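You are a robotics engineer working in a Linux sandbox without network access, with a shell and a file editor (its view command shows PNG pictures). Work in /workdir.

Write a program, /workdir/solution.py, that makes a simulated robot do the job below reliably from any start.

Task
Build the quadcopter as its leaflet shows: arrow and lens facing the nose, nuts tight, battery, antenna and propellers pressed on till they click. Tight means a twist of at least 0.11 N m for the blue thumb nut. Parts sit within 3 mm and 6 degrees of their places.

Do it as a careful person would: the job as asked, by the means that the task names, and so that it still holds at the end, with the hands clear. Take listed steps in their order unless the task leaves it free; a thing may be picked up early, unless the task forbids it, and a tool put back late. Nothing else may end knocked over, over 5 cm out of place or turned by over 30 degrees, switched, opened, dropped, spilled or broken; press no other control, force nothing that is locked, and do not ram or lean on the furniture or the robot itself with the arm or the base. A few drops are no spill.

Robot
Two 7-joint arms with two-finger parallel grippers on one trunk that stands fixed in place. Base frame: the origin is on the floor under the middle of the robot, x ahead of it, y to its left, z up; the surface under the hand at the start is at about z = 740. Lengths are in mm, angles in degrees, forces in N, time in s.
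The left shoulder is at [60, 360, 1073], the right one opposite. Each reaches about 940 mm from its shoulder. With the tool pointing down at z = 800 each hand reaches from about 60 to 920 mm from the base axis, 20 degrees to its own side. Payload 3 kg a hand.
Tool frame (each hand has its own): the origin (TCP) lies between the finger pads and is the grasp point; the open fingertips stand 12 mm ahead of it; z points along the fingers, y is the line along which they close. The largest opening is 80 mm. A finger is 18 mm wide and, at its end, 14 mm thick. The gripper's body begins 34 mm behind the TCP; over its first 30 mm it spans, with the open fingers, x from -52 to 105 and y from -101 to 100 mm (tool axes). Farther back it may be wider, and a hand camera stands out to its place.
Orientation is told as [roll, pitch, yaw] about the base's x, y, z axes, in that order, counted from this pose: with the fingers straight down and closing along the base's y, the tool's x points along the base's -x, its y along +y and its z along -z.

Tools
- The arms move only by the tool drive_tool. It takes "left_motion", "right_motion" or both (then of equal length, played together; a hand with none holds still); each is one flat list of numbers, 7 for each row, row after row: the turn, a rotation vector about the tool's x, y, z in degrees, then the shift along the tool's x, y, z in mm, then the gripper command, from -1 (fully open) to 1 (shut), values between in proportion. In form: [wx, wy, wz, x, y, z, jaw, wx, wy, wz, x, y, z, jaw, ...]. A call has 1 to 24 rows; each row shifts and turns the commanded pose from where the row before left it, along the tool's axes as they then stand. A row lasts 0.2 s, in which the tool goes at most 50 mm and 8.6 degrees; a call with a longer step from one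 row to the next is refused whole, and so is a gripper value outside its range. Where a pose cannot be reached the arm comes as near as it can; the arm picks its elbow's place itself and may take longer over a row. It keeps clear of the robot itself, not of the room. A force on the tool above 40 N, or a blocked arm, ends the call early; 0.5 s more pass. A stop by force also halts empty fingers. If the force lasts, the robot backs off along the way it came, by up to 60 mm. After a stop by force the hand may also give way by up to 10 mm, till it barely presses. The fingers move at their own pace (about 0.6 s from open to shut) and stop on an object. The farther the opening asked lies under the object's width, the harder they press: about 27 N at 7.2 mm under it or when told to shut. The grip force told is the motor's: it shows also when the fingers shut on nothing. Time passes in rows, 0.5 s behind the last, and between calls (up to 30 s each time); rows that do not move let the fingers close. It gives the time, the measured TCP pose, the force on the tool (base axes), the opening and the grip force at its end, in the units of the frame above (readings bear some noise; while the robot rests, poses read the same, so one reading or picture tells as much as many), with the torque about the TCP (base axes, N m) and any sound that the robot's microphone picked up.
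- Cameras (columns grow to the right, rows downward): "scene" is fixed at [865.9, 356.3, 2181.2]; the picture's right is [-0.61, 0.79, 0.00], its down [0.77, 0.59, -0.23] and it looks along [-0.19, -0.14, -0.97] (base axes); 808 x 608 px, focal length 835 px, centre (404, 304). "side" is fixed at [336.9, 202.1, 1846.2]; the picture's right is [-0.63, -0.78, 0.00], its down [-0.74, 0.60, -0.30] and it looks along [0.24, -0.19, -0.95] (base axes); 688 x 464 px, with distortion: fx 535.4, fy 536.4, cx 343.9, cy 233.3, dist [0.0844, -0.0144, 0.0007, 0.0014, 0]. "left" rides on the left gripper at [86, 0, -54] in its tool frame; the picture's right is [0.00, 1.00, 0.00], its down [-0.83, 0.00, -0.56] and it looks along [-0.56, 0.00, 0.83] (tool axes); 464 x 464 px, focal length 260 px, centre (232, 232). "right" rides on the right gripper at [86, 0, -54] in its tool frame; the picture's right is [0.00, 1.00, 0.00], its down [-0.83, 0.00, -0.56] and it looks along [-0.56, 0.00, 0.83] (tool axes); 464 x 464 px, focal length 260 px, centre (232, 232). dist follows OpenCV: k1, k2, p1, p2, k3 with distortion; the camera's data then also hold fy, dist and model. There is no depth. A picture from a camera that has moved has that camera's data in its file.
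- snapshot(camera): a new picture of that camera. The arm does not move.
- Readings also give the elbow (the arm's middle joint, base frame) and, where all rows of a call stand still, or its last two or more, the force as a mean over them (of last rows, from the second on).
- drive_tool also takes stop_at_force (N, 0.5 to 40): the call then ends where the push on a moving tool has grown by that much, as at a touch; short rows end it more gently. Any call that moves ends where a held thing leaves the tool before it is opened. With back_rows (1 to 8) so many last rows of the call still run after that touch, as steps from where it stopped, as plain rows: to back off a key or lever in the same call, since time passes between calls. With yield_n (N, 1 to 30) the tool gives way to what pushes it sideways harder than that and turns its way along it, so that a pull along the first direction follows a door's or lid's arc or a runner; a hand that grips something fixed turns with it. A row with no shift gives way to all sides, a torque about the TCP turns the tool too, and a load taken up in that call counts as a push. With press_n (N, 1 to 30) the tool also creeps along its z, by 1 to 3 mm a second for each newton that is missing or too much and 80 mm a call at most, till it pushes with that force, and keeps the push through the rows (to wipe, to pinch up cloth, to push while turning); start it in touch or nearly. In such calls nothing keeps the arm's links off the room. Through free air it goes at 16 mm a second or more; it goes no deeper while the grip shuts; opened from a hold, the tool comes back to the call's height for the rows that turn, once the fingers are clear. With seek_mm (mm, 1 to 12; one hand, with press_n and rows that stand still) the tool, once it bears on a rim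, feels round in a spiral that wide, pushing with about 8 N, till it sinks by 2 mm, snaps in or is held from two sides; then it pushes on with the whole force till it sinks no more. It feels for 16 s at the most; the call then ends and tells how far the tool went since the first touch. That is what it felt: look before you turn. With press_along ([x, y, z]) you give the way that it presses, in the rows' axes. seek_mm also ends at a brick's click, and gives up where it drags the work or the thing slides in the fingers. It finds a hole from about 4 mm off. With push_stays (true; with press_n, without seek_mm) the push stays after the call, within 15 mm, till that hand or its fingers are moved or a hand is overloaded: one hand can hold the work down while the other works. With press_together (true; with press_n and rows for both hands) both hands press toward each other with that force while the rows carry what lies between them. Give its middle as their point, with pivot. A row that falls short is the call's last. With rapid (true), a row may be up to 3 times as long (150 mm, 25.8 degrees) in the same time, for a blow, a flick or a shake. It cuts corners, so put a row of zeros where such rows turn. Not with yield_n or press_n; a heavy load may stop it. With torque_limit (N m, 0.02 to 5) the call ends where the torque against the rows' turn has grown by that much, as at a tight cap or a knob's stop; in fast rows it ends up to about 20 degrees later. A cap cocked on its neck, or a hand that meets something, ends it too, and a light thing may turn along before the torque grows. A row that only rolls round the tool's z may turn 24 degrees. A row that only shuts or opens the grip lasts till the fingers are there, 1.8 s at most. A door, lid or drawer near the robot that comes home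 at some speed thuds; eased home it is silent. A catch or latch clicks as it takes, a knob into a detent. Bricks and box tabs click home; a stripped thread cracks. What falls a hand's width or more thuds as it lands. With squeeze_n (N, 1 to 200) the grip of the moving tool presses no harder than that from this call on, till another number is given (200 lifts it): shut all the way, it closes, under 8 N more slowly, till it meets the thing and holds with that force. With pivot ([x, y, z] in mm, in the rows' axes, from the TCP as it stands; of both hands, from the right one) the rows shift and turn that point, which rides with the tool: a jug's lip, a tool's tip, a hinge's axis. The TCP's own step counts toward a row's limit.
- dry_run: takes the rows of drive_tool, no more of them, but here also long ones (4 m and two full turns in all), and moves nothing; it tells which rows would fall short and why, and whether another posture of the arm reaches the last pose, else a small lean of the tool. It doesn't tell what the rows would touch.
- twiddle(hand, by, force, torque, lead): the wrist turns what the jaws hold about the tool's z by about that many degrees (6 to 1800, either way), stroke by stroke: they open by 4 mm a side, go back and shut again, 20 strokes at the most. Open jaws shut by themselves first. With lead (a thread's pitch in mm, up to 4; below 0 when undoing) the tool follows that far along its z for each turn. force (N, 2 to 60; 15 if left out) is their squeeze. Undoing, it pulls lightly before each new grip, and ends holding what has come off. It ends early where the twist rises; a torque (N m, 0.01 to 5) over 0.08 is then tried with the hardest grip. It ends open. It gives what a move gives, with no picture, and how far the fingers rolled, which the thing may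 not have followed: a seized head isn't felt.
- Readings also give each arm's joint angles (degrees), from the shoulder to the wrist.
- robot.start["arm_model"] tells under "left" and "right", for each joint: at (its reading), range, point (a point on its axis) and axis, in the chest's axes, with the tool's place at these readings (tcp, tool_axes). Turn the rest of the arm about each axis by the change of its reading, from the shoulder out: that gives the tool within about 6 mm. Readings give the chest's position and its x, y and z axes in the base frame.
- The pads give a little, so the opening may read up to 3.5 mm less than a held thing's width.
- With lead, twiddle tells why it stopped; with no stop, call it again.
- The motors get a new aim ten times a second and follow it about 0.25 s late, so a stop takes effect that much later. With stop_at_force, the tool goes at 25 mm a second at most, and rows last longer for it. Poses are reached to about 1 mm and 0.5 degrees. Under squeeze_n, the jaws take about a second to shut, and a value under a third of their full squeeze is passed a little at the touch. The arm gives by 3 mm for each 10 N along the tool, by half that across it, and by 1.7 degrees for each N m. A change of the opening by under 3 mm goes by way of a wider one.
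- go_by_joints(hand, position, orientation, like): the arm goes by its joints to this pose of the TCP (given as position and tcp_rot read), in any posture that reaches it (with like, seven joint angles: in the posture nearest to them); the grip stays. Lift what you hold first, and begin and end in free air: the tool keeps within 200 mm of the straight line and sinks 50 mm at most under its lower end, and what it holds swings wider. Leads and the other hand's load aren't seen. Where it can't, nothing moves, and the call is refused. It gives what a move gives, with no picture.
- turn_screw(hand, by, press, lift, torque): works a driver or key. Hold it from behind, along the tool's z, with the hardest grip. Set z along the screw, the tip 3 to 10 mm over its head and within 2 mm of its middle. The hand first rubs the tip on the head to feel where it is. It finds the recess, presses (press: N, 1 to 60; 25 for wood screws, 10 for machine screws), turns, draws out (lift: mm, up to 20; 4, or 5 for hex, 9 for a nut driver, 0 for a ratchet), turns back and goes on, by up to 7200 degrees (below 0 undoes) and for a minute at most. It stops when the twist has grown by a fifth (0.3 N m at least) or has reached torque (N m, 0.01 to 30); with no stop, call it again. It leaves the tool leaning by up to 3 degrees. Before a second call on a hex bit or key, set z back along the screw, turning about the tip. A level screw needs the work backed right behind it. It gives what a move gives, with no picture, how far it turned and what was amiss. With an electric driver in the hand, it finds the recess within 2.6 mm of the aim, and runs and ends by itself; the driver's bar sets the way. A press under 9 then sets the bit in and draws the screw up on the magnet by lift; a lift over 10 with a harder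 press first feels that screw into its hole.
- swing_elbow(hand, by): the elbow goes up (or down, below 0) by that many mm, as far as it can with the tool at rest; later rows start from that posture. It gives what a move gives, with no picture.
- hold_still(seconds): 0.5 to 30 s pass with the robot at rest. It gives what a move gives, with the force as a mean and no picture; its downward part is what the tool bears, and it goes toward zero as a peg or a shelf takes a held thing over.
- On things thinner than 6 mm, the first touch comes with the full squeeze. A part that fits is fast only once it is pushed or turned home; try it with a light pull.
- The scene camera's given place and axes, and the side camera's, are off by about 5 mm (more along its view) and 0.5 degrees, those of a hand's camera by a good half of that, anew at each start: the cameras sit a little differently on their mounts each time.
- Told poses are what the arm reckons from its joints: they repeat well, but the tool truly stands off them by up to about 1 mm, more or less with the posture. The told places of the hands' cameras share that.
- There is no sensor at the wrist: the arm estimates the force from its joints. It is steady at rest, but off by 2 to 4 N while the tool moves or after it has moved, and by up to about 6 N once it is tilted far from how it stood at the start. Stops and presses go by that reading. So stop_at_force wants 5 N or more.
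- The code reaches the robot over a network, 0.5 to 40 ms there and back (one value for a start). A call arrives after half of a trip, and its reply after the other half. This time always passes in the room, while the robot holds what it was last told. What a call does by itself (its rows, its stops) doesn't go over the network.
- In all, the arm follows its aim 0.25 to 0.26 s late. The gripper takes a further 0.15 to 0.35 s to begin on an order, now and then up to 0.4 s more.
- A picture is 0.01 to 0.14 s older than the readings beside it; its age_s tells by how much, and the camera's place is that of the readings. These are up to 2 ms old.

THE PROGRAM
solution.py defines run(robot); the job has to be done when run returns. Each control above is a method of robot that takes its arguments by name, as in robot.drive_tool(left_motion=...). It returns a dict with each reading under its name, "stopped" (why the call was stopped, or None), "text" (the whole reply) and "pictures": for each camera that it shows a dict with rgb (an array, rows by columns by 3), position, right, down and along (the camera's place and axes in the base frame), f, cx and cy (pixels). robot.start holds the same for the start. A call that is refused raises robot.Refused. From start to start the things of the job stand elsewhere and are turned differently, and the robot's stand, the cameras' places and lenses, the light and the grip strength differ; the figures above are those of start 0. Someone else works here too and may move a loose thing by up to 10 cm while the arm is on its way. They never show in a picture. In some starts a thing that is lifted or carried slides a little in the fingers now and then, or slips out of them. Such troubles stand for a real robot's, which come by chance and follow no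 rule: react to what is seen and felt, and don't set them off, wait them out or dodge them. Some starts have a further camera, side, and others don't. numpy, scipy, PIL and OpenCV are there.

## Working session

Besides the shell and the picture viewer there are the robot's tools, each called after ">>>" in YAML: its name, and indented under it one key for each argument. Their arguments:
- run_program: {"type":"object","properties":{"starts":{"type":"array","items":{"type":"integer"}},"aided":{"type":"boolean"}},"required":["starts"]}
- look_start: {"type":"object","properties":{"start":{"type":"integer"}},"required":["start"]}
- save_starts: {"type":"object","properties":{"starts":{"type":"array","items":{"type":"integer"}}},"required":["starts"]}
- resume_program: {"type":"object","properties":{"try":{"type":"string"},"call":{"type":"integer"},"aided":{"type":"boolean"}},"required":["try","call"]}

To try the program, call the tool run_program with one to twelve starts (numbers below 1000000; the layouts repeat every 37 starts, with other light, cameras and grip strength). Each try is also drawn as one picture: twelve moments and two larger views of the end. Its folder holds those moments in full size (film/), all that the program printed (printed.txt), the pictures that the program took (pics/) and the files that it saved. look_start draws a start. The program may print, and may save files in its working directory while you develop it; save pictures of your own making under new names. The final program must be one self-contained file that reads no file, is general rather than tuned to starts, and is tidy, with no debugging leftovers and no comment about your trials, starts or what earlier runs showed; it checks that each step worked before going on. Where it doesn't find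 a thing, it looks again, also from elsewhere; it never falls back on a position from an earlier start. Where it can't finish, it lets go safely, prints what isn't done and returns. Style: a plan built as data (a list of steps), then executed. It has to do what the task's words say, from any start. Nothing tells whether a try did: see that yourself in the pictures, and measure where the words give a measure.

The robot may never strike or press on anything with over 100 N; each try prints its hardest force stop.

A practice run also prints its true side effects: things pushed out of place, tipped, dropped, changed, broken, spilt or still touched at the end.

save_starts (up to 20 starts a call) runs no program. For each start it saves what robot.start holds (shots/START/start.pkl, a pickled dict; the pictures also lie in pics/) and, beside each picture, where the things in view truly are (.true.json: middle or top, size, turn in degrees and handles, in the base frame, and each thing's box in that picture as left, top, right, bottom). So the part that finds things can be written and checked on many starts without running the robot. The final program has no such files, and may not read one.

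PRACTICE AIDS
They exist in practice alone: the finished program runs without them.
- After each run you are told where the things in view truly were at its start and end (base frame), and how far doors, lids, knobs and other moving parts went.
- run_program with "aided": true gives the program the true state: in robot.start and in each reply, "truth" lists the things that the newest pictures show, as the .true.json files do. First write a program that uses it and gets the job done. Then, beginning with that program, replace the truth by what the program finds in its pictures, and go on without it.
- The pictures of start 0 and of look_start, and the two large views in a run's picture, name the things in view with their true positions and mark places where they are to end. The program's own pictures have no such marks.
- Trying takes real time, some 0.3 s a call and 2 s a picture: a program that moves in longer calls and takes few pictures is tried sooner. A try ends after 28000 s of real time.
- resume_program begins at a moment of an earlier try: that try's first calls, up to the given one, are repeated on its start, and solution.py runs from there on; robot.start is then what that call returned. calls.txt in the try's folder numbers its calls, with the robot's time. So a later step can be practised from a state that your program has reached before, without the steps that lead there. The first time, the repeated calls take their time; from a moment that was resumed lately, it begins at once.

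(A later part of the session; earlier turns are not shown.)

```bash
cd /workdir && cat src/h_moves.py
```

```text
# ---------------------------------------------------------------- finding, taking and setting down parts

Grasp = collections.namedtuple('Grasp', 'hand on_part width opening swing cost')
Push = collections.namedtuple('Push', 'hand start opening way ends cost')
HOPELESS = 200


def together(hands, goals):
    """Moves both hands at once."""
    paths = [hand.poses([goal]) for hand, goal in zip(hands, goals)]
    count = max(map(len, paths)) + 2
    paths = [path + path[-1:] * (count - len(path)) for path in paths]
    for first in range(0, count, 24):
        reply = hands[0].robot.drive_tool(**{hand.name + '_motion': hand.rows(path[first:first + 24])
                                             for hand, path in zip(hands, paths)})
        for hand, path in zip(hands, paths):
            hand.read(reply)
            hand.aim = hand.tcp if hand.halted(path[:first + 24][-1]) else path[:first + 24][-1]
        if reply['stopped']:
            return


def bites(kind, T, width):
    """Whether both pads come well down the part's sides with the tool at pose T on it."""
    x, y, z = apply(inv(T), kind.top - (0, 0, 3)).T
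    between = y[(np.abs(x) < 9) & (z < np.minimum(12.5, 18 - np.abs(x)))]
    return len(between) > 0 and np.ptp(between) > width - 4.5


@functools.cache
def holds(kind, any_way):
    """The tool's poses on a part: upright ones, those that serve to stand a toppled one up, or all.

    Each comes with a cost, the width there, the width that the open fingers must clear, and the swing by which
    the part falls in line with fingers that are skew or off its middle as they shut. The cheapest comes first."""
    skews, leans = (0,), [(0, 0)] if kind is kind.upright else [(-25, 0), (42, 0)]
    if any_way:
        leans = list(itertools.product((0, 10, -10, 20, -20, 30, -30, 38, 45), (0, 7, -7)))
        most = 0 if kind.period == ROUND else 60 if 'propeller' in kind.name else 30
        skews = range(-most, most + 1, 15)
    turns, found = range(0, 360, ROUND if kind.period == ROUND else 180), []
    for grip, turn, skew, (pitch, roll) in itertools.product(kind.grips + any_way * kind.spare, turns, skews, leans):
        x, y, z, yaw, width = grip
        T = backed(tool(x, y, z - 8, yaw + turn + skew, pitch, roll), 8)
        T = raised(T, z - 12.5 - apply(T, finger_points(width + 10))[:, 2].min())
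        points = apply(inv(T), kind.top)
        span = max(width, 2 * np.abs(points[(np.abs(points[:, 0]) < 11) & (points[:, 2] < 15), 1]).max(initial=0) * bool(skew))
        swing = flat(x, y, 0, skew) @ flat(-x, -y, 0)
        cost = (abs(pitch) + 4 * abs(roll) + 2 * abs(skew)) / 8 + 3 * (grip not in kind.grips)
        if roll and not bites(kind, inv(swing) @ T, width):
            continue
        if span < 71 and (any_way or T[:3, 2] @ kind.rest[:3, 2] < 0):
            found.append((cost + 6 * bool(skew), T, width, span, swing))
        if span < 56 and any_way and roll == x == y == 0 and kind.shape.high[2] < 30:
            found += [(cost + 8, shifted(T, by), width, 70, shifted(swing, by)) for by in np.outer(BOTH, T[:3, 1]) * (70 - span) / 2]
    return sorted(found, key=lambda hold: hold[0])


def most_upright(kind, on_part):
    """The most upright pose in which a hand that holds a part at `on_part` can lower it onto the table at the origin."""
    rests = [tool(0, 0, 0, 0, pitch) @ inv(on_part) for pitch in range(-56, 57, 2)]
    points = np.vstack([kind.shape.points[::8], apply(on_part, finger_points(40))])
    rests = [shifted(T, (*-T[:2, 3], -apply(T, points)[:, 2].min())) for T in rests]
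    return min(rests, key=lambda T: tilt_of(T) + apply(T, kind.top.mean(0))[2])


@functools.cache
def pinches(kind, up):
    """Holds like those above on a part that lies askew, in whose axes `up` points up; those that set it upright cost less."""
    up, found = unit(np.array(up)), []
    axes = [axis for axis in (*np.eye(3), unit(np.cross(up, (1e-6, 0, 1)))) if abs(axis @ up) < 0.4]
    for axis, sense, lean in itertools.product(axes, BOTH, (0, 18, -18, 33, -33, 47, -47)):
        axes, ahead = np.eye(4), unit(np.cross(up, sense * axis))
        axes[:3, :3] = np.array([ahead, sense * axis, np.cross(ahead, sense * axis)]).T
        axes = axes @ pose(rot=(0, lean, 0))
        points = apply(inv(axes), kind.shape.points)
        for along, bite in itertools.product(np.arange(points[:, 0].min() + 7, points[:, 0].max() - 3, 7), (8, 13, 19, 25)):
            band = points[np.abs(points[:, 0] - along) < 9]
            tip = band[:, 2].min(initial=1e3) + bite
            x, y, z = band[band[:, 2] < tip].T
            if len(y) == 0 or not 4 < np.ptp(y) < 66:
                continue
            sides = [np.c_[x, z][touch & (z > tip - 21)] for touch in (y < y.min() + 0.8, y > y.max() - 0.8)]
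            if min(map(len, sides)) == 0:
                continue
            low, high = np.max([side.min(0) for side in sides], 0), np.min([side.max(0) for side in sides], 0)
            if (high > low).all() and abs((low + high)[0] / 2 - along) < 5 and low[1] < tip - 4:
                T = axes @ pose((along, (y.min() + y.max()) / 2, tip - 12.5))
                rest = most_upright(kind, T)
                cost = (4 + abs(lean) / 16 + abs(along - points[:, 0].mean()) / 20 + 20 / (tip - low[1])
                        + np.interp(tilt_of(rest), (0, 15, 50, 180), (0, 2, 20, 40)) + apply(rest, kind.shape.points)[:, 2].min() / 2)
                found.append((cost, T, np.ptp(y), np.ptp(y), np.eye(4)))
    return sorted(found + holds(kind, True), key=lambda hold: hold[0])


def beside(part):
    """Poses and openings at which the side of a finger stands next to the part, and the way in which it faces the part."""
    for yaw, pitch in itertools.product(range(0, 360, 10), (0, 15, -15, 30, -30, 38, 45)):
        T = backed(tool(0, 0, 6, 0, pitch), 8)
        T = raised(T, 2 - apply(T, FINGER_POINTS)[:, 2].min())
        axes = flat(*part.T[:2, 3], TABLE, yaw)
        x, y, z = apply(inv(axes) @ part.T, part.kind.top).T
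        for along, sense in itertools.product(np.linspace(x.min(), x.max(), 9)[1:-1], BOTH):
            band = np.abs(x - along + (z - 6) * np.tan(np.radians(pitch))) < 14 / np.cos(np.radians(pitch))
            for opening, face in ((0, 14), (80, -40), (80, 54)) * bool(band.any()):
                yield axes @ shifted(T, (along, sense * ((sense * y[band]).min() - 7 - face), 0)), opening, sense * axes[:3, 1]


def pushed(part, pushes, friction):
    """About where the part comes to lie after each of some pushes of one length. Points on the table are complex numbers."""
    plane, shape = np.array([1, 1j, 0]), part.kind.shape
    normals, foot = (shape.left + shape.right) @ plane, shape.points[shape.points[:, 2] < 1] @ plane
    rim = np.flatnonzero((np.abs(normals) > 0.5) & (shape.points[:, 2] < 10))
    rim, middle, spread = rim[::len(rim) // 200 + 1], foot.mean(), 2 * foot.var()
    tips, sides, ways = (np.array([(apply(push.start, (0, 0, 8)), push.start[:3, 1], unit(push.way)) for push in pushes]) @ plane).T
    fingers = np.array([[push.opening / 2 + 7] for push in pushes])
    turns = np.full(len(pushes), part.T[:3, 0] @ plane)
    places = part.T[:3, 3] @ plane + turns * middle
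    for gone in np.arange(0, np.linalg.norm(pushes[0].way), 2):
        arms = np.outer(turns, shape.points[rim] @ plane - middle)
        seen = (arms + (places - tips - gone * ways)[:, None]) / sides[:, None]
        touch = (np.abs(seen.imag) < 9) & (np.abs(np.abs(seen.real) - fingers) < 7)
        arm = (arms * touch).sum(1) / np.maximum(touch.sum(1), 1)
        normal = -np.exp(1j * np.angle(turns * (touch @ normals[rim])))
        sticking = ways - 1j * arm * (ways * arm.conj()).imag / (spread + np.abs(arm) ** 2)
        force = normal * np.exp(1j * np.clip(np.angle(sticking / normal), -friction, friction))
        spin = (force * arm.conj()).imag / spread
        size = 2.1 * touch.any(1) * np.maximum((ways / normal).real, 0) / np.maximum(((force + 1j * spin * arm) / normal).real, 0.5)
        places, turns = places + size * force, turns * np.exp(1j * size * spin)
    return [flat(place.real, place.imag, TABLE, np.angle(turn, deg=True)) for place, turn in zip(places - turns * middle, turns)]


class Handler:
    """Both hands at the bench; one works while the other is parked."""

    def __init__(self, robot):
        self.hands = [Hand(robot, 'left'), Hand(robot, 'right')]
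        self.bench = Bench()
        self.site, self.surveys = None, 0

    # ---- moving about

    def travel(self, hand, goal, lowest=100):
        """Takes the hand to the goal on the lowest way that is clear."""
        for other in self.hands:
            if other is not hand:
                self.park(other)
        self.follow(hand, goal, lowest)

    def park(self, hand):
        if np.linalg.norm((hand.parking - hand.tcp)[:3, 3]) > 20:
            self.follow(hand, hand.parking, 160)
            if abs(hand.reply[hand.name + '_joint angles'][2]) > 100:
                hand.unwind()

    def follow(self, hand, goal, lowest):
        """Takes the hand to the goal, anew from where it is if the arm falls short."""
        for _ in range(3):
            corners, depth = self.route(hand, goal, lowest)
            done = hand.go(*corners, still=2, **({'stop_at_force': 10} if depth > 2 else {}))
            hand.aim = hand.tcp
            if done or np.linalg.norm((goal - hand.tcp)[:3, 3]) < 8:
                return
            if hand.reply['stopped']:
                raise Blocked(f'the {hand.name} hand was stopped on its way: {hand.reply["stopped"]}')
            note('SHORT', brief(hand), hand.reply[hand.name + '_joint angles'], offset_of(goal @ DOWN))
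            if 'stretched' not in hand.reply['text']:
                hand.unwind()
        raise Setback(f'the {hand.name} hand falls short of its goal')

    def route(self, hand, goal, lowest):
        """The corners of the best way to the goal, and how deep it may come into things."""
        room = self.bench.room(hand.held)
        load = apply(hand.in_hand, hand.held.kind.shape.points[::6]) if hand.held else np.zeros((0, 3))
        opening = max(hand.width, hand.opening)
        best = None
        for detour, height in itertools.product((0, 120, 240), (40, 70, 100, 130, 170, 220, 280, 340)):
            ends = [backed(T, max(TABLE + max(height, lowest) - T[2, 3], 0) / -T[2, 2]) for T in (hand.aim, goal)]
            inner = [shifted(T, detour * unit(np.array([420 - T[0, 3], 100 * hand.side - T[1, 3], 0]))) if T[0, 3] > 520 else T
                     for T in ends]
            corners = [ends[0], *inner, ends[1], goal]
            poses = hand.poses(corners, 12)
            across = [T for T in poses if min(np.linalg.norm((T - end)[:2, 3]) for end in ends) > 30
                      and T[2, 3] > min(end[2, 3] for end in ends) - 1] or poses[-1:]
            depth = room.depth(poses, opening, load)
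            depth = max(depth.max() - max(depth[0], depth[-1]), 0)
            stretches = [hand.stretch(T) for T in poses]
            cost = (20 * depth + room.depth(across, opening, load, wide=True).max() + (height + detour) / 30 + room.cramping(hand, across) / 3
                    + np.interp(max(stretches), (700, 712, 800), (0, 24, 2000)) + max(300 - min(stretches), 0) / 4)
            if best is None or cost < best[0]:
                best = cost, depth, corners
        _, depth, corners = best
        return [T for T, before in zip(corners, [hand.aim] + corners) if not np.allclose(T, before)] or [goal], depth

    # ---- looking

    def look(self, hand):
        view = hand.look()
        if hand.held:
            self.check_load(hand, view)
        return view

    def survey(self):
        """Pairs of views of the whole table from both hands, from other places each time."""
        back, aside = ((0, 0), (30, 70), (15, -70))[self.surveys % 3]
        self.surveys += 1
        for hand in self.hands:
            hand.opening = 80.0
            if hand.tcp[2, 3] < TABLE + 200:
                self.park(hand)
        together(self.hands, [raised(hand.aim, max(TABLE + 345 - hand.aim[2, 3], 0)) for hand in self.hands])
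        pairs = []
        for x, pitch, ys in ((420, 20, (420, -140)), (420, 20, (140, -420)), (625, 10, (140, -420)), (625, 10, (420, -140))):
            views = []
            for half in (-25, 25):
                together(self.hands, [tool(x - back, y + aside + half, TABLE + 420, 0, pitch) @ inv(pose(hand.camera.nominal[:3, 3]))
                                      for hand, y in zip(self.hands, ys)])
                views.append([hand.look() for hand in self.hands])
            pairs += zip(*views)
        return pairs

    def calibrate(self, hand, part):
        """Finds the error of the hand camera's mount from views of a large part with the wrist turned three ways."""
        room, views = self.bench.room(), []
        inwards = unit((hand.shoulder - part.T[:3, 3]) * (1, 1, 0))
        for turn, height in ((75, 95), (0, 150), (-75, 95)):
            places = [shifted(tool(*part.T[:2, 3], TABLE + height, hand.bearing(part.T[:3, 3]) + turn * hand.side),
                              back * (inwards + (0, 0, 0.3))) for back in range(0, 300, 20)]
            self.travel(hand, next(T for T in places if hand.reaches(T) and room.depth([T], 80, wide=True)[0] == 0))
            views.append(hand.look())
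        self.find_near(part, views, least=0.18)
        return calibrate(part.kind.shape, part.T, views)

    def explore(self, step):
        """Finds the furniture and all parts, and calibrates the cameras."""
        pairs = self.survey()
        views = [view for pair in pairs for view in pair]
        for hand in self.hands:
            balance([view for view in views if view.camera is hand.camera])
        found = search(KINDS['frame'], Mosaic(views, *TABLE_TOP), least=0.18)
        if not found:
            raise Setback('the frame is not to be seen')
        frame = found[0]
        self.bench.loose = [frame]
        self.bench.furniture = furniture(pairs, Relief().add(apply(frame.T, frame.kind.top)))
        for hand in self.hands[::-1]:
            frame.T, support = self.calibrate(hand, frame)
            if support < 0.4:
                hand.camera.error = np.eye(4)
                raise Setback(f'the {hand.name} camera could not be calibrated')
        self.bench.loose = []
        self.take_stock(pairs)

    def take_stock(self, pairs):
        """Finds the loose parts and the furniture in a survey's views, whose mosaic it gives."""
        bench = self.bench
        views = [view for pair in pairs for view in pair]
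        if bench.built and self.find_near(drone := bench.drone(), best_views(views, self.site[:3, 3])):
            bench.move_drone(drone.T)
        mosaic, known, bench.loose = Mosaic(views, *TABLE_TOP), bench.loose, []
        for kind in KINDS.values():
            wanted = kind.count - sum(part.kind is kind for part in bench.built.values())
            if wanted:
< truncated lines 266-363 >
..., 100))) or goals and not any(hand.reaches(goal @ on_part) for goal in goals):
                continue
            failures = part.failures(on_part)
            least = effort + 8 * failures + self.strain(hand, G)
            if least < bound and least + 10 * room.depth([G], min(span + 8, 80))[0] < bound + 30:
                way = [backed(G, by) for by in (0, 30, 60, 100)]
                least += 10 * max(room.depth([G], shut)[0] for shut in np.arange(width, span + 1, 20))
                least += room.cramping(hand, way) / 3 + 12 * (not np.allclose(swing, np.eye(4)) and room.near.at(apply(T @ swing, part.kind.top)).any())
                for spare in (14, 8):
                    opening = min(span + spare, 80)
                    cost = (least + (14 - spare) / 3 + 10 * (1 + failures) * room.depth(way, opening).max()
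                            + min(room.depth(way, opening, wide=True).max(), 40) / 10)
                    found.append(Grasp(hand, on_part, width, opening, swing, cost))
                    bound = min(bound, cost + 4)
        return sorted(found, key=lambda grasp: grasp.cost)

    def pushes(self, part, bound):
        """The pushes that the hands can give the part with the side of a finger, and that cost less than the bound."""
        whole, room, options = self.bench.room(), self.bench.room(part), []
        for (G, opening, way), hand in itertools.product(beside(part), self.hands):
            approach = [backed(G, by) for by in (0, 35, 100)]
            if hand.reaches(G) and hand.reaches(approach[-1]):
                cost = (tilt_of(G @ DOWN) / 16 + self.strain(hand, G) / 2 + 10 * whole.depth(approach, opening).max()
                        + 8 * part.failures(inv(part.T) @ G))
                if cost < bound:
                    cost += room.cramping(hand, approach) / 3 + min(room.depth(approach, opening, wide=True).max(), 40) / 10
                    options += [Push(hand, G, opening, apply(flat(0, 0, 0, turn), way), None, cost) for turn in (0, 35, -35)]
        for length in (20, 35, 50, 75):
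            options = [push._replace(way=length * unit(push.way), cost=push.cost + 0.7) for push in options]
            outcomes = zip(*[options and pushed(part, options, friction) for friction in (0.7, 0.4, 1.1)])
            options = [push._replace(ends=ends) for push, ends in zip(options, outcomes)
                       if push.hand.reaches(shifted(push.start, push.way)) and not room.near.at(apply(ends[0], part.kind.top)).any()]
            yield from (push for push in options if np.abs(offset_of(inv(part.T) @ push.ends[0])).max() > 8)

    def best_push(self, part, bound):
        """The push after which the part would be easiest to take, if both together cost less than the bound."""
        room, best, seen = self.bench.room(part), None, set()
        for push in sorted(self.pushes(part, bound - 8), key=lambda push: push.cost):
            end = tuple(np.rint(np.r_[push.ends[0][:2, 3] / 20, yaw_of(push.ends[0]) % part.kind.period / 15]))
            away = max(T[0, 3] for T in push.ends) - part.T[0, 3]
            cost = push.cost + 4 + max(away / 20, away / 2 * (part.T[0, 3] > 800))
            if end in seen or cost > bound:
                continue
            depth = room.depth([shifted(push.start, share * push.way) for share in (0, 0.3, 0.65, 1)], push.opening)
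            if depth.max() < depth[0] + 0.5:
                seen.add(end)
                for T, turn in zip(push.ends, (0, -8, 8)):
                    if cost < bound:
                        after = self.grasps(part, T @ flat(0, 0, 0, turn), room=room, bound=min(3 * (bound - cost), HOPELESS))
                        cost += min([grasp.cost for grasp in after] + [HOPELESS]) / 3
                if cost < bound:
                    best, bound = push._replace(cost=cost), cost
        return best

    # ---- taking and setting down

    def approach(self, hand, part, on_part, opening):
        """Brings the fingers down to a pose on a loose part, watching it on the way; gives that pose."""
        hand.opening, planned, views = opening, part.T, []
        part.failed.append(on_part)
        for distance in (100, 40):
            if views:
                hand.go(backed(part.T @ on_part, distance), step=20)
            else:
                self.travel(hand, backed(part.T @ on_part, distance))
            views.append(hand.look())
            if not self.sight(part, views):
                self.seek_loose(hand, part)
                raise Setback(f'the {part.kind.name} is not where it was')
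            if np.abs(offset_of(inv(planned) @ part.T)).max() > 7:
                raise Setback(f'the {part.kind.name} has moved')
        G = part.T @ on_part
        hand.go(backed(G, 8), step=8, still=0, stop_at_force=7) and hand.go(G, step=2.5, stop_at_force=7)
        note('down', offset_of(inv(part.T @ on_part) @ hand.tcp), hand.force, hand.reply['stopped'])
        if apply(inv(G), hand.tcp[:3, 3])[2] < -2.5:
            hand.go(backed(G, 60), step=15)
            raise Blocked(f'a finger came down on something beside the {part.kind.name}')
        return G

    def push(self, part, push):
        """Pushes a part with the side of a finger, and looks where it has come to lie."""
        hand = push.hand
        note('push', part.kind.name, hand.name, offset_of(push.start @ DOWN), push.opening, push.way, offset_of(inv(part.T) @ push.ends[0]), push.cost)
        G, before = self.approach(hand, part, inv(part.T) @ push.start, push.opening), part.T
        hand.go(shifted(G, push.way), step=4, stop_at_force=8)
        note('pushed', (hand.tcp - G)[:3, 3], hand.force, hand.reply['stopped'])
        clear = shifted(hand.aim, -6 * unit(push.way))
        hand.go(clear, backed(clear, 70), step=10)
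        part.T = push.ends[0]
        self.seek_loose(hand, part)
        note('RESULT', offset_of(inv(before) @ part.T))
        if part not in self.bench.loose:
            raise Setback(f'the {part.kind.name} is not to be seen after a push')

    def take(self, part, grasp):
        hand, on_part = grasp.hand, grasp.on_part
        G, part.fallen = self.approach(hand, part, on_part, grasp.opening), askew(part.T)
        hand.set_jaws(0)
        note('shut', hand.width, grasp.width, hand.force)
        skew = yaw_of(grasp.swing)
        if not grasp.width - 4.5 < hand.width < (grasp.opening - 5 if skew else grasp.width + 3):
            hand.set_jaws(grasp.opening)
            hand.go(backed(G, 60), step=15)
            raise Setback(f'the fingers missed the {part.kind.name}')
        view, options = hand.look(), []
        middle = apply(on_part, (0, 0, 8))
        for share, slid in itertools.product(np.linspace(0, 1, 6), (0, 5, -5)) if skew else ((0, 0),):
            T = part.T @ pose(middle, (0, 0, -share * skew)) @ pose(-middle) @ grasp.swing
            T = shifted(T, hand.tcp[:3, 1] * (hand.tcp[:3, 1] @ (hand.tcp - G)[:3, 3]) + slid * unit(hand.tcp[:3, 0] * (1, 1, 0)))
            slack = 0.5 + abs(skew) / 15, 0.5 + abs(skew) / 15, 0.4, 0.7 if on_part[2, 1] ** 2 < 1e-3 else 5, 0.2, 3
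            options += [(T, 0.35), part.kind.fit(T, [view], (1.5, 1.5, 1.5, 5, 5, 5) if askew(T) else slack, self.bench.around(part))]
        T, support = max(options, key=lambda option: option[1])
        note('held', offset_of(inv(part.T) @ T), support, offset_of(inv(T) @ hand.tcp @ DOWN))
        part.T = T
        hand.held, hand.in_hand, hand.grip_width, hand.balks = part, inv(hand.tcp) @ part.T, hand.width, 0
        hand.grip_outline = Outline(part.kind.shape, part.T, view, self.bench.around(part)).learn(part.T)
        part.failed.pop()
        hand.go(raised(hand.aim, 12), step=6, still=0)

    def check_load(self, hand, view):
        """Follows the held part's pose in the fingers by the edges that it showed when taken, and hides it in the view."""
        part = hand.held
        if hand.width < hand.grip_width - 4:
            raise Setback(f'the {part.kind.name} slipped out')
        expected, outline = hand.tcp @ hand.in_hand, hand.grip_outline.in_view(view)
        if len(outline.points) > 15:
            options = []
            for x, z, pitch in ((0, 0, 0), (0, 3, 0), (0, 7, 0), (3, 0, 0), (-3, 0, 0), (0, 0, 5), (0, 0, -5), (0, 2, 12), (0, 2, -12)):
                T = hand.tcp @ pose((x, 0, z), (0, pitch, 0)) @ hand.in_hand
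                for reach in (2, 1.5) if not options else (7, 4, 2.5, 1.5):
                    T = align([outline], T, expected, (2, 0.5, 3, 1, 4, 0.01 if part.kind.period == ROUND else 2), reach)
                options.append((outline.support(T).mean() - 0.04 * bool(options), T))
            support, T = max(options, key=lambda option: option[0])
            shift = np.linalg.norm(outline.project(T)[0] - outline.project(expected)[0], axis=1).mean()
            note('load', offset_of(inv(expected) @ T), support, shift, len(outline.points))
            if support > 0.4 and shift > 0.45:
                note('SLID', offset_of(inv(hand.tcp) @ T @ inv(hand.in_hand)))
                hand.in_hand = inv(hand.tcp) @ T
        part.T = hand.tcp @ hand.in_hand
        view.hidden.append(part.thing)

    def let_go(self, hand, rise=45):
        part, hand.held = hand.held, None
        part.T = hand.tcp @ hand.in_hand
        hand.set_jaws(hand.grip_width + 9)
        hand.go(backed(hand.aim, 15), step=5, still=0)
        hand.go(backed(hand.aim, rise - 15), step=15)
        return part

    def set_down(self, hand, T):
        """Lays the held part on the table at pose T."""
        self.travel(hand, raised(T @ inv(hand.in_hand), 22), 40)
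        self.look(hand)
        G = T @ inv(hand.in_hand)
        hand.go(raised(G, 6), step=8, still=0, stop_at_force=7) and hand.go(raised(G, -1.3), step=1.2, stop_at_force=6)
        note('touch', offset_of(inv(T) @ hand.tcp @ hand.in_hand), hand.force, hand.reply['stopped'])
        if (hand.tcp - G)[2, 3] > 4 + 2 * hand.balks ** 2:
            hand.balks += 1
            self.bench.furniture.add(apply(raised(T, 10), hand.held.kind.top))
            hand.go(raised(G, 60), step=12)
            raise Blocked(f'something lies where the {hand.held.kind.name} was to be laid')
        part = self.let_go(hand, 70)
        part.T, part.failed = levelled(part.T), []
        if askew(T):
            self.seek_loose(hand, part, fallen=True)
        elif not self.sight(part, [hand.look()]):
            self.seek_loose(hand, part)
            raise Setback(f'the {part.kind.name} did not stay where it was laid')

    def free_place(self, hand, goals=None):
        """A pose on the table for the held part, clear of all else and of the drone's site, at which it is easy to take again."""
        part, on_part, room = hand.held, inv(hand.in_hand), self.bench.room(hand.held)
        rest = most_upright(part.kind, on_part) if part.fallen else np.eye(4)
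        space = Relief(room.near.heights).add(apply(self.site, DRONE.top)).distances()
        options = np.array(list(itertools.product(range(280, 720, 20), range(-440, 441, 20), range(0, 360, 30))), float)
        points = apply(rest, part.kind.top[::len(part.kind.top) // 40])
        clearance = np.zeros(len(options))
        for yaw in range(0, 360, 30):
            rows = options[:, 2] == yaw
            clearance[rows] = space.at(options[rows, None, :2] + turned(points[:, :2], yaw)).min(1)
        to_site = np.linalg.norm(options[:, :2] - self.site[:2, 3], axis=1)
        costs = (np.maximum(60 - clearance, 0) / 5 + np.linalg.norm(options[:, :2] - part.T[:2, 3], axis=1) / 200 + to_site / 150
                 + np.abs(wrap(options[:, 2] - yaw_of(part.T @ inv(rest)))) / 180
                 + 1e3 * ((clearance < 8) | (to_site < 160 * (part.kind.name == 'antenna'))))
        best, tried = None, 0
        for index in np.argsort(costs):
            if best and (costs[index] > best[0] or tried > 400) or costs[index] > 1e3:
                break
            T = flat(*options[index, :2], TABLE, options[index, 2]) @ rest
            G = T @ on_part
            if hand.reaches(G) and hand.reaches(backed(G, 100)):
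                again, tried = self.grasps(part, T, None if askew(T) else goals or [T], room, HOPELESS), tried + 1 + 9 * askew(T)
                cost = (costs[index] + 10 * room.depth([G, backed(G, 40)], hand.grip_width + 9).max()
                        + (room.cramping(hand, [G]) + 2 * self.strain(hand, G) + (again[0].cost if again else 99)) / 3)
                if best is None or cost < best[0]:
                    best = cost, T
        note('place', part.kind.name, best and (best[0], offset_of(best[1]), offset_of(best[1] @ on_part @ DOWN)), tried)
        return best[1] if best else levelled(part.T @ inv(rest)) @ rest

    def shift(self, part, goals=None):
        """Moves a part, taken in whatever way is possible, to a free place; an awkward one is first pushed to lie better."""
        for tries_left in (3, 2, 1, 0):
            options = self.grasps(part, part.T)
            cost = min([grasp.cost for grasp in options] + [HOPELESS])
            push = tries_left and not askew(part.T) and cost > (16 if part.kind is part.kind.upright else 50) and self.best_push(part, cost)
            if not push:
                break
            self.push(part, push)
        if not options:
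            raise Setback(f'the {part.kind.name} is out of reach')
        grasp = options[0]
        note('shift', part.kind.name, grasp.hand.name, offset_of(grasp.on_part @ DOWN), yaw_of(grasp.swing), grasp.cost)
        self.take(part, grasp)
        self.set_down(grasp.hand, self.free_place(grasp.hand, goals))

    def stand_up(self, hand):
        """Sets the toppled part that the hand holds on its foot."""
        part, rest = hand.held, hand.held.kind.rest
        part.kind, part.T, part.failed, hand.in_hand = part.kind.upright, part.T @ rest, [], hand.in_hand @ rest
        hand.grip_outline.refer_to(rest)
        self.set_down(hand, self.free_place(hand))

    def set_upright(self):
        """Moves each part that lies askew to a free place, again and again till it stands upright."""
        for part in list(self.bench.loose):
            for tries_left in range(5, -1, -1):
                if part in self.bench.loose and askew(part.T):
                    if not tries_left:
                        raise Setback(f'the {part.kind.name} does not come upright')
                    self.shift(part)

    def free_hands(self):
        """After a setback, lays down what a hand still holds, or looks for what has slipped out of it."""
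        for hand in self.hands:
            part = hand.held
            if part:
                hand.set_jaws(0)
                part.T = levelled(hand.tcp @ hand.in_hand)
                if hand.width > hand.grip_width - 4:
                    self.set_down(hand, self.free_place(hand))
                else:
                    hand.held, hand.opening = None, 50
                    self.seek_loose(hand, part, fallen=True)
```

```bash
cd /workdir && sed -n 262,368p src/h_moves.py
```

```text
        mosaic, known, bench.loose = Mosaic(views, *TABLE_TOP), bench.loose, []
        for kind in KINDS.values():
            wanted = kind.count - sum(part.kind is kind for part in bench.built.values())
            if wanted:
                bench.loose += search(kind, mosaic, bench.parts(), wanted)
        for earlier in known:
            alike = [part for part in bench.parts() if part.kind.name == earlier.kind.name]
            same = [part for part in alike if np.linalg.norm((part.T - earlier.T)[:2, 3]) < 12]
            if same:
                same[0].failed = earlier.failed
            elif len(alike) < earlier.kind.upright.count:
                bench.loose.append(earlier)
        tops = Relief()
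        for part in bench.parts():
            tops.add(apply(part.T, part.kind.top))
        bench.furniture = furniture(pairs, tops)
        return mosaic

    def find_near(self, part, views, taken=(), **options):
        """Searches the views for a part round its last known place, apart from the taken parts; tells whether it was found."""
        found = search(part.kind.upright, Mosaic(views, part.T[:2, 3] - 125, part.T[:2, 3] + 125), taken, **options)
        if found:
            part.kind, part.T = found[0].kind, found[0].T
        return bool(found)

    def sight(self, part, views):
        """Refines a loose part's pose from close views; tells whether it lies where it was thought to."""
        slack, prior = ((4, 4, 4, 6, 6, 6), part.T) if askew(part.T) else ((6, 6, 0.45, 0.15, 0.15, 10), levelled(part.T))
        T, support = part.kind.fit(part.T, views, slack, self.bench.around(part), prior=prior)
        last = Outline(part.kind.shape, T, views[-1], self.bench.around(part)).support(T)
        note('sight', part.kind.name, offset_of(inv(part.T) @ T), support, last.mean())
        if len(last) < 10 or min(support, last.mean()) < (0.35 if askew(part.T) else 0.45):
            return False
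        part.T = T
        return True

    def views_of(self, hand, point):
        """Gives more and more views of a point's surroundings, from above and then from other sides."""
        views = []
        for height, turn in ((190, 0), (230, 60), (230, -60)):
            self.travel(hand, self.lookout(hand, point, height, turn))
            views.append(self.look(hand))
            yield views

    def seek_loose(self, hand, part, fallen=False):
        """Finds a loose part again, however it lies, or else strikes it off, so that the whole table is searched."""
        others, kind = self.bench.parts(part), part.kind.upright
        taken = [other for other in others if other.kind.name == kind.name or other not in self.bench.loose]
        for views in self.views_of(hand, part.T[:3, 3]):
            if (kind.toppled or not fallen) and self.find_near(part, views, taken, least=0.55):
                return
        score, T = tumbled(kind, Mosaic(views, part.T[:2, 3] - 125, part.T[:2, 3] + 125), others)
        if score > 0.33:
            part.kind, part.T = kind, T if askew(T) else levelled(T)
        else:
            self.bench.loose.remove(part)

    def loose_part(self, kind, near):
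        """The loose part of this kind that lies nearest to a pose."""
        def known():
            return [part for part in self.bench.loose if part.kind.upright is kind]
        if not known():
            mosaic = self.take_stock(self.survey())
            score, T = (0, None) if known() else tumbled(kind, mosaic, self.bench.parts())
            if score > 0.2:
                self.bench.loose.append(Part(kind, T))
                self.seek_loose(self.nearest_hand(T), self.bench.loose[-1], fallen=True)
                self.bench.furniture.heights *= Relief().add(apply(T, kind.shape.points)).grown(20).heights == 0
                self.set_upright()
        if not known():
            raise Setback(f'no {kind.name} is to be seen')
        return min(known(), key=lambda part: np.linalg.norm((part.T - near)[:2, 3]) + 100 * len(part.failed))

    def nearest_hand(self, T):
        return min(self.hands, key=lambda hand: np.linalg.norm((hand.tcp - T)[:2, 3]))

    def lookout(self, hand, point, height, turn):
        """A clear pose within reach from which the hand's camera sees the surroundings of the point."""
        room = self.bench.room(hand.held)
        yaw = hand.bearing(point) + turn
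        inwards = unit((hand.shoulder - point) * (1, 1, 0))
        above = flat(*point[:2], TABLE + height, yaw) @ pose((30, 0, 0)) @ DOWN
        places = [shifted(above, back * (inwards + (0, 0, 0.6))) for back in range(0, 300, 20)]
        return next((T for T in places if hand.reaches(T) and room.depth([T], 80, wide=True)[0] == 0), places[-1])

    # ---- choosing a grasp

    def strain(self, hand, G):
        """What it costs to have the hand at pose G, near the ends of its reach or across the other hand's side."""
        spin, stretch = np.interp(abs(hand.spin(G)), (0, 150, 170), (0, 1, 4)), np.interp(hand.stretch(G), (600, 690, 710), (0, 2, 9))
        fold = np.interp(min(hand.stretch(G), hand.stretch(backed(G, 100))), (200, 260, 350), (12, 4, 0))
        return spin + stretch + max(spin - 1, 0) * max(stretch - 2, 0) + fold + max(-hand.side * G[1, 3], 0) / 50

    def grasps(self, part, T, goals=None, room=None, bound=np.inf):
        """The ways to take the part from pose T, best first: proper ones that reach a goal too, or without goals, any."""
        room, found = room or self.bench.room(part), []
        among = pinches(part.kind, tuple(T[2, :3].round(2))) if askew(T) else holds(part.kind, not goals)
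        for (effort, on_part, width, span, swing), hand in itertools.product(among, self.hands):
            if effort > bound:
                break
            G = T @ on_part
            if not (hand.reaches(G) and hand.reaches(backed(G, 100))) or goals and not any(hand.reaches(goal @ on_part) for goal in goals):
                continue
            failures = part.failures(on_part)
            least = effort + 8 * failures + self.strain(hand, G)
            if least < bound and least + 10 * room.depth([G], min(span + 8, 80))[0] < bound + 30:
                way = [backed(G, by) for by in (0, 30, 60, 100)]
```

```bash
cd /workdir && cat src/i_job.py
```

```text
# ---------------------------------------------------------------- the job

PITCH, RUN_DOWN = 0.8, 2070


def snapped(hand):
    return any(word in sound for sound in hand.heard for word in ('snap', 'click'))


def sits(part, support, least):
    """Whether a part of the drone is seen at its seat."""
    return len(support) > 10 and support.mean() > least and np.linalg.norm(part.misfit[:3]) < 2.5


class Job(Handler):
    def choose_site(self, frame):
        """A pose for the frame, in easy reach of both hands, with as few parts as can be in the drone's way."""
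        places = grid(np.arange(370.0, 620, 10), np.arange(-180.0, 181, 10)).reshape(-1, 3)[:, :2]
        elbow_room = np.min([np.linalg.norm(places - hand.shoulder[:2], axis=1) for hand in self.hands], 0)
        awkward = np.linalg.norm((places - (450, 0)) * (1, 1.3), axis=1) / 120 + np.interp(elbow_room, (440, 460, 510), (20, 1.2, 0))
        outline, feet = DRONE.top[::60, :2], DRONE.top[np.abs(DRONE.top[:, :2]).max(1) < 95][::40, :2]
        fixed = self.bench.furniture.distances()
        tall = Relief(self.bench.furniture.heights > 35).distances().at(places)
        loose = [(part, Relief().add(apply(part.T, part.kind.top)).distances()) for part in self.bench.loose if part is not frame]
        options = []
        for yaw in range(0, 180, 10):
            cost = awkward + np.maximum(230 - tall, 0) / 5 + np.maximum(32 - fixed.at(places[:, None] + turned(feet, yaw)).min(1), 0)
            for part, distance in loose:
                gap = distance.at(places[:, None] + turned(outline, yaw)).min(1)
                if part.kind.name == 'antenna':
                    gap = np.minimum(gap, distance.at(places) - 115)
                cost += (gap < 30) * (2 if part.kind.name == 'antenna' else 1) + np.maximum(55 - gap, 0) / 100
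            options += [(cost.min(), flat(*places[cost.argmin()], TABLE, yaw + turn)) for turn in (0, 180)]
        best = min(cost for cost, _ in options)
        return [T for cost, T in sorted(options, key=lambda option: option[0]) if cost < best + 0.4]

    def make_room(self, part, T):
        """Moves loose parts out of the way of a part that is to go to pose T."""
        needed = Relief().add(apply(T, part.kind.top)).grown(26)
        for other in list(self.bench.loose):
            close = other.kind.name == 'antenna' and np.linalg.norm((other.T - self.site)[:2, 3]) < 140
            if other is not part and (close or needed.at(apply(other.T, other.kind.top)).any()):
                self.shift(other)

    def fetch(self, part, goals=None):
        """Takes the part properly, so that it can be put at one of the goals; gives the hand and that goal's index."""
        def arrival(hand, G, width):
            depths = [room.depth([G], width + 9, wide=wide)[0] for wide in (False, True)]
            return 10 * depths[0] + min(depths[1], 40) / 20 + self.strain(hand, G) if hand.reaches(G) else np.inf
        for _ in range(3):
            room, ends = self.bench.room(part), goals or [part.T]
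            easiest = min(arrival(hand, goal @ on_part, width) for hand in self.hands for goal in goals
                          for _, on_part, width, *_ in holds(part.kind, False)) if goals else 0
            options = [(grasp.cost + (arrival(grasp.hand, goal @ grasp.on_part, grasp.width) if goals else 0), grasp, index)
                       for grasp in self.grasps(part, part.T, ends, room)[:12] for index, goal in enumerate(ends)]
            cost, grasp, index = min(options, key=lambda option: option[0], default=(np.inf, None, None))
            note('fetch', part.kind.name, part.T[:2, 3], cost, easiest, grasp and (grasp.cost, grasp.hand.name))
            if cost < easiest + 21:
                self.take(part, grasp)
                return grasp.hand, index
            self.shift(part, goals)
        raise Setback(f'no good grasp for the {part.kind.name}')

    def lay_out(self, step):
        """Moves the frame to where both hands can work all round it."""
        frame = self.loose_part(KINDS[step.kind], np.eye(4))
        sites = self.choose_site(frame)
        ways = [(grasp.cost + np.abs(yaw_of(inv(frame.T) @ T)) / 180 + rank / 10, grasp, T)
                for grasp in self.grasps(frame, frame.T)[:30] for rank, T in enumerate(sites)
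                if grasp.hand.reaches(T @ inv(grasp.swing) @ grasp.on_part)]
        if not ways:
            raise Setback('the frame is out of reach')
        _, grasp, self.site = min(ways, key=lambda way: way[0])
        note('site', offset_of(self.site), grasp.hand.name, offset_of(grasp.on_part @ DOWN), grasp.cost)
        self.make_room(frame, self.site)
        self.take(frame, grasp)
        self.set_down(grasp.hand, self.site)
        self.site = frame.T
        self.bench.loose.remove(frame)
        self.bench.built[step.name] = frame

    # ---- watching the drone

    def sight_drone(self, views):
        """Refines the poses of the drone's parts from the views; gives the supports of their edges, or None if it has moved."""
        parts = list(self.bench.built.values())
        before = [part.T for part in parts]
        supports = fit_together(parts, views)
        note('drone', offset_of(inv(before[0]) @ parts[0].T), np.concatenate(supports).mean(), np.array([s.mean() if len(s) else -1 for s in supports]))
        if np.concatenate([[0], *supports]).mean() > 0.45:
            self.site = parts[0].T
            return dict(zip(self.bench.built, supports))
        for part, T in zip(parts, before):
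            part.T = T
        return None

    def view_drone(self, hand, base, place):
        """Looks at the drone with the tool at a place on one of its parts, and follows it where it has moved."""
        for _ in range(3):
            if np.abs(offset_of(inv(base.T @ place) @ hand.tcp)).max() > 3:
                self.travel(hand, base.T @ place, 40)
            view = self.look(hand)
            supports = self.sight_drone([view])
            if supports:
                return view, supports
            drone = self.bench.drone()
            if any(self.find_near(drone, views) for views in self.views_of(hand, drone.T[:3, 3])):
                self.bench.move_drone(drone.T)
        raise Setback('the drone is not to be found')

    # ---- putting parts on

    def line_up(self, hand, goal):
        """Brings the held part to the goal from above, making up for the arm's own small miss."""
        aim = wanted = goal @ inv(hand.in_hand)
        for attempt in range(5):
            hand.go(raised(aim, 5), aim, step=3)
            miss = apply(inv(goal) @ hand.tcp @ hand.in_hand, hand.held.kind.holes) - hand.held.kind.holes
            note('line', offset_of(inv(goal) @ hand.tcp @ hand.in_hand))
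            if np.linalg.norm(miss[:, :2], axis=1).max() < 0.3 + 0.05 * attempt:
                break
            aim = aim @ pose(*np.split(offset_of(inv(hand.tcp) @ wanted) * (1 if attempt == 0 else 0.7), 2))

    def lower(self, hand, goal):
        """Lowers the held part to a little beyond the goal, or till it bears."""
        start, total = hand.aim, (hand.tcp @ hand.in_hand - goal)[2, 3] + 2
        depths = np.r_[np.arange(1, min(7, total)), np.arange(7, total - 8, 3), np.arange(max(total - 8, 7), total), total]
        hand.drive([raised(start, -depth) for depth in (*depths, total)], stop_at_force=9)
        note('lower', offset_of(inv(goal) @ hand.tcp @ hand.in_hand), hand.force, bool(hand.reply['stopped']), hand.heard)

    def insert(self, step, short):
        """Fetches the step's part and lowers it till it is at most `short` over its seat; gives the hand."""
        kind, base = KINDS[step.kind], self.bench.built[step.base]
        part = self.loose_part(kind, base.T @ step.seat)
        if part.kind is not kind:
            self.stand_up(self.fetch(part)[0])
        self.make_room(part, base.T @ step.seat)
        hand, index = self.fetch(part, [base.T @ step.seat @ twin for twin in kind.twins])
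        seat = step.seat @ kind.twins[index]
        for aside in ((0, 0), (0, 0), (0.8, 0), (-0.8, 0), (0, 0.8), (0, -0.8)):
            first, _ = self.view_drone(hand, base, raised(seat, kind.entry + 38) @ inv(hand.in_hand))
            hand.go(raised(base.T @ seat, kind.entry + 5) @ inv(hand.in_hand), step=8)
            if not self.sight_drone([first, self.look(hand)]):
                continue
            goal, hand.heard = base.T @ seat, []
            self.line_up(hand, goal @ pose((*aside, kind.entry + 2.5)))
            for _ in range(3):
                self.lower(hand, goal)
                if not short < (hand.tcp @ hand.in_hand - goal)[2, 3] < kind.entry - 1:
                    break
            self.look(hand)
            if (part.T - goal)[2, 3] < short:
                return hand
            hand.go(raised(hand.aim, (goal - part.T)[2, 3] + kind.entry + 8), step=5)
        part.failed.append(inv(hand.in_hand))
        raise Blocked(f'the {step.name} does not go on')

    def leave(self, hand, step):
        """Lets go of the part at its seat, and checks that it sits there; one that has been made fast need not show as clearly."""
        part, base = self.let_go(hand), self.bench.built[step.base]
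        part.T, part.base, part.seat = base.T @ step.seat, base, step.seat
        self.bench.loose.remove(part)
        self.bench.built[step.name] = part
        for turn in (0, -60 * np.sign(hand.spin(hand.aim))):
            support = self.view_drone(hand, base, inv(base.T) @ hand.aim @ flat(0, 0, 0, -turn))[1][step.name]
            note('RESULT', step.name, part.misfit, support.mean(), len(support))
            if sits(part, support, 0.4 if step.action == 'lay' else 0.15):
                return
        self.bench.loose.append(self.bench.built.pop(step.name))
        raise Setback(f'the {step.name} does not sit right')

    def lay(self, step):
        self.leave(self.insert(step, 2), step)

    def click(self, step):
        hand = self.insert(step, 3.5)
        for _ in range(5):
            if not snapped(hand):
                hand.go(raised(hand.aim, -1.2), step=1)
                note('press', offset_of(inv(self.bench.built[step.base].T @ step.seat) @ hand.tcp @ hand.in_hand), hand.force, hand.heard)
        if not snapped(hand):
            hand.go(raised(hand.aim, hand.held.kind.entry + 12), step=4)
            raise Setback(f'the {step.name} does not click')
        self.leave(hand, step)

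    def screw(self, step):
        """Runs a nut down to just over its seat; drawn tight alone, it would tip the canopy."""
        hand = self.insert(step, 6)
        left = RUN_DOWN
        while True:
            stroke = min(left, hand.spin(hand.aim) + 140)
            hand.roll(stroke)
            left -= stroke
            if left < 1:
                break
            hand.set_jaws(27)
            hand.roll(hand.spin(hand.aim) - 140)
            hand.go(hand.aim @ pose((0, 0, stroke * PITCH / 360)), still=0)
            hand.set_jaws(0)
        self.leave(hand, step)

    def wring(self, hand, nut):
        """Gives a nut one stroke with the hardest grip; tells how far it went before the fingers slipped on it.

        The fingers bear down on it, which keeps the drone from turning along; they slide down the nut once they slip."""
        hand.opening, yaw = 27, hand.bearing(nut.T[:3, 3]) - 45 * hand.side + 130
        self.view_drone(hand, nut, inv(nut.T) @ tool(*nut.T[:2, 3], nut.T[2, 3] + 55, yaw))
        grip = tool(*nut.T[:2, 3], nut.T[2, 3] + 20.3, yaw)
        hand.go(raised(grip, 8), step=12, still=0)
        hand.go(grip, step=3)
        hand.go(shifted(grip, (grip - hand.tcp)[:3, 3]))
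        hand.set_jaws(0)
        hand.go(raised(hand.aim, -2.5))
        gripped, height, angle = hand.width > 15, hand.tcp[2, 3], 0
        note('loaded', nut.misfit, offset_of(inv(nut.T) @ hand.tcp @ DOWN), hand.force, hand.width, hand.reply[hand.name + '_gripper_force'])
        while gripped and angle < 240:
            hand.roll(60, step=10)
            note('turned', angle, height - hand.tcp[2, 3] - (angle + 60) * PITCH / 360, hand.force, hand.heard)
            if height - hand.tcp[2, 3] > (angle + 60) * PITCH / 360 + 0.5:
                break
            angle += 60
        hand.set_jaws(27)
        hand.go(raised(hand.aim, 37), step=12)
        if not gripped:
            raise Setback('the fingers missed the nut')
        return angle

    def tighten(self, step):
        """Turns a nut on till the hardest grip slips on it at once, which takes about 0.15 N m."""
        nut = self.bench.built[step.name]
        hand = self.nearest_hand(nut.T)
        if not any(self.wring(hand, nut) == 0 and nut.misfit[2] < 0.8 for _ in range(6)):
            raise Setback(f'the {step.name} does not come tight')

    def inspect(self, step):
        """Looks at the whole drone from two sides; a part that has come off is pressed on anew."""
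        pressed = {earlier.name: earlier for earlier in PLAN if earlier.action == 'click'}
        for name, earlier in pressed.items():
            if name not in self.bench.built:
                self.click(earlier)
        frame, hand = self.bench.built['frame'], self.nearest_hand(self.site)
        views = [self.view_drone(hand, frame, inv(frame.T) @ self.lookout(hand, frame.T[:3, 3], 150, turn))[0] for turn in (0, 90 * hand.side)]
        supports = self.sight_drone(views) or {}
        amiss = [name for name, part in self.bench.built.items()
                 if part.base and len(supports.get(name, ())) > 30 and not sits(part, supports[name], 0.2)]
        for name in pressed.keys() & amiss:
            del self.bench.built[name]
        if amiss:
            raise Setback('not at its place: ' + ', '.join(amiss))

    # ---- running the plan

    def attempt(self, action, *arguments):
        """Runs an action with free hands, again after each setback; tells whether it worked."""
        in_doubt = False
        for tries in range(7):
            try:
                self.free_hands()
                self.set_upright()
                if in_doubt and self.site is not None:
                    self.take_stock(self.survey())
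                action(*arguments)
                return True
            except Exception as setback:
                note('', isinstance(setback, Setback) or 'SETBACK ' + traceback.format_exc()[-900:])
                print('Setback:', setback)
                note('SETBACK', setback)
                in_doubt = isinstance(setback, Blocked) or tries % 2 == 1
        return False

    def withdraw(self):
        for hand in self.hands:
            self.park(hand)

    def execute(self, plan):
        """Runs the steps in their order; gives those that are not done."""
        left = list(plan)
        while left and self.attempt(getattr(self, left[0].action), left[0]):
            left.pop(0)
        self.attempt(self.withdraw)
        return left


def run(robot):
    left = Job(robot).execute(PLAN)
    print('Not done: ' + ', '.join(f'{step.action} {step.name}' for step in left) if left else 'The quadcopter is built.')
```

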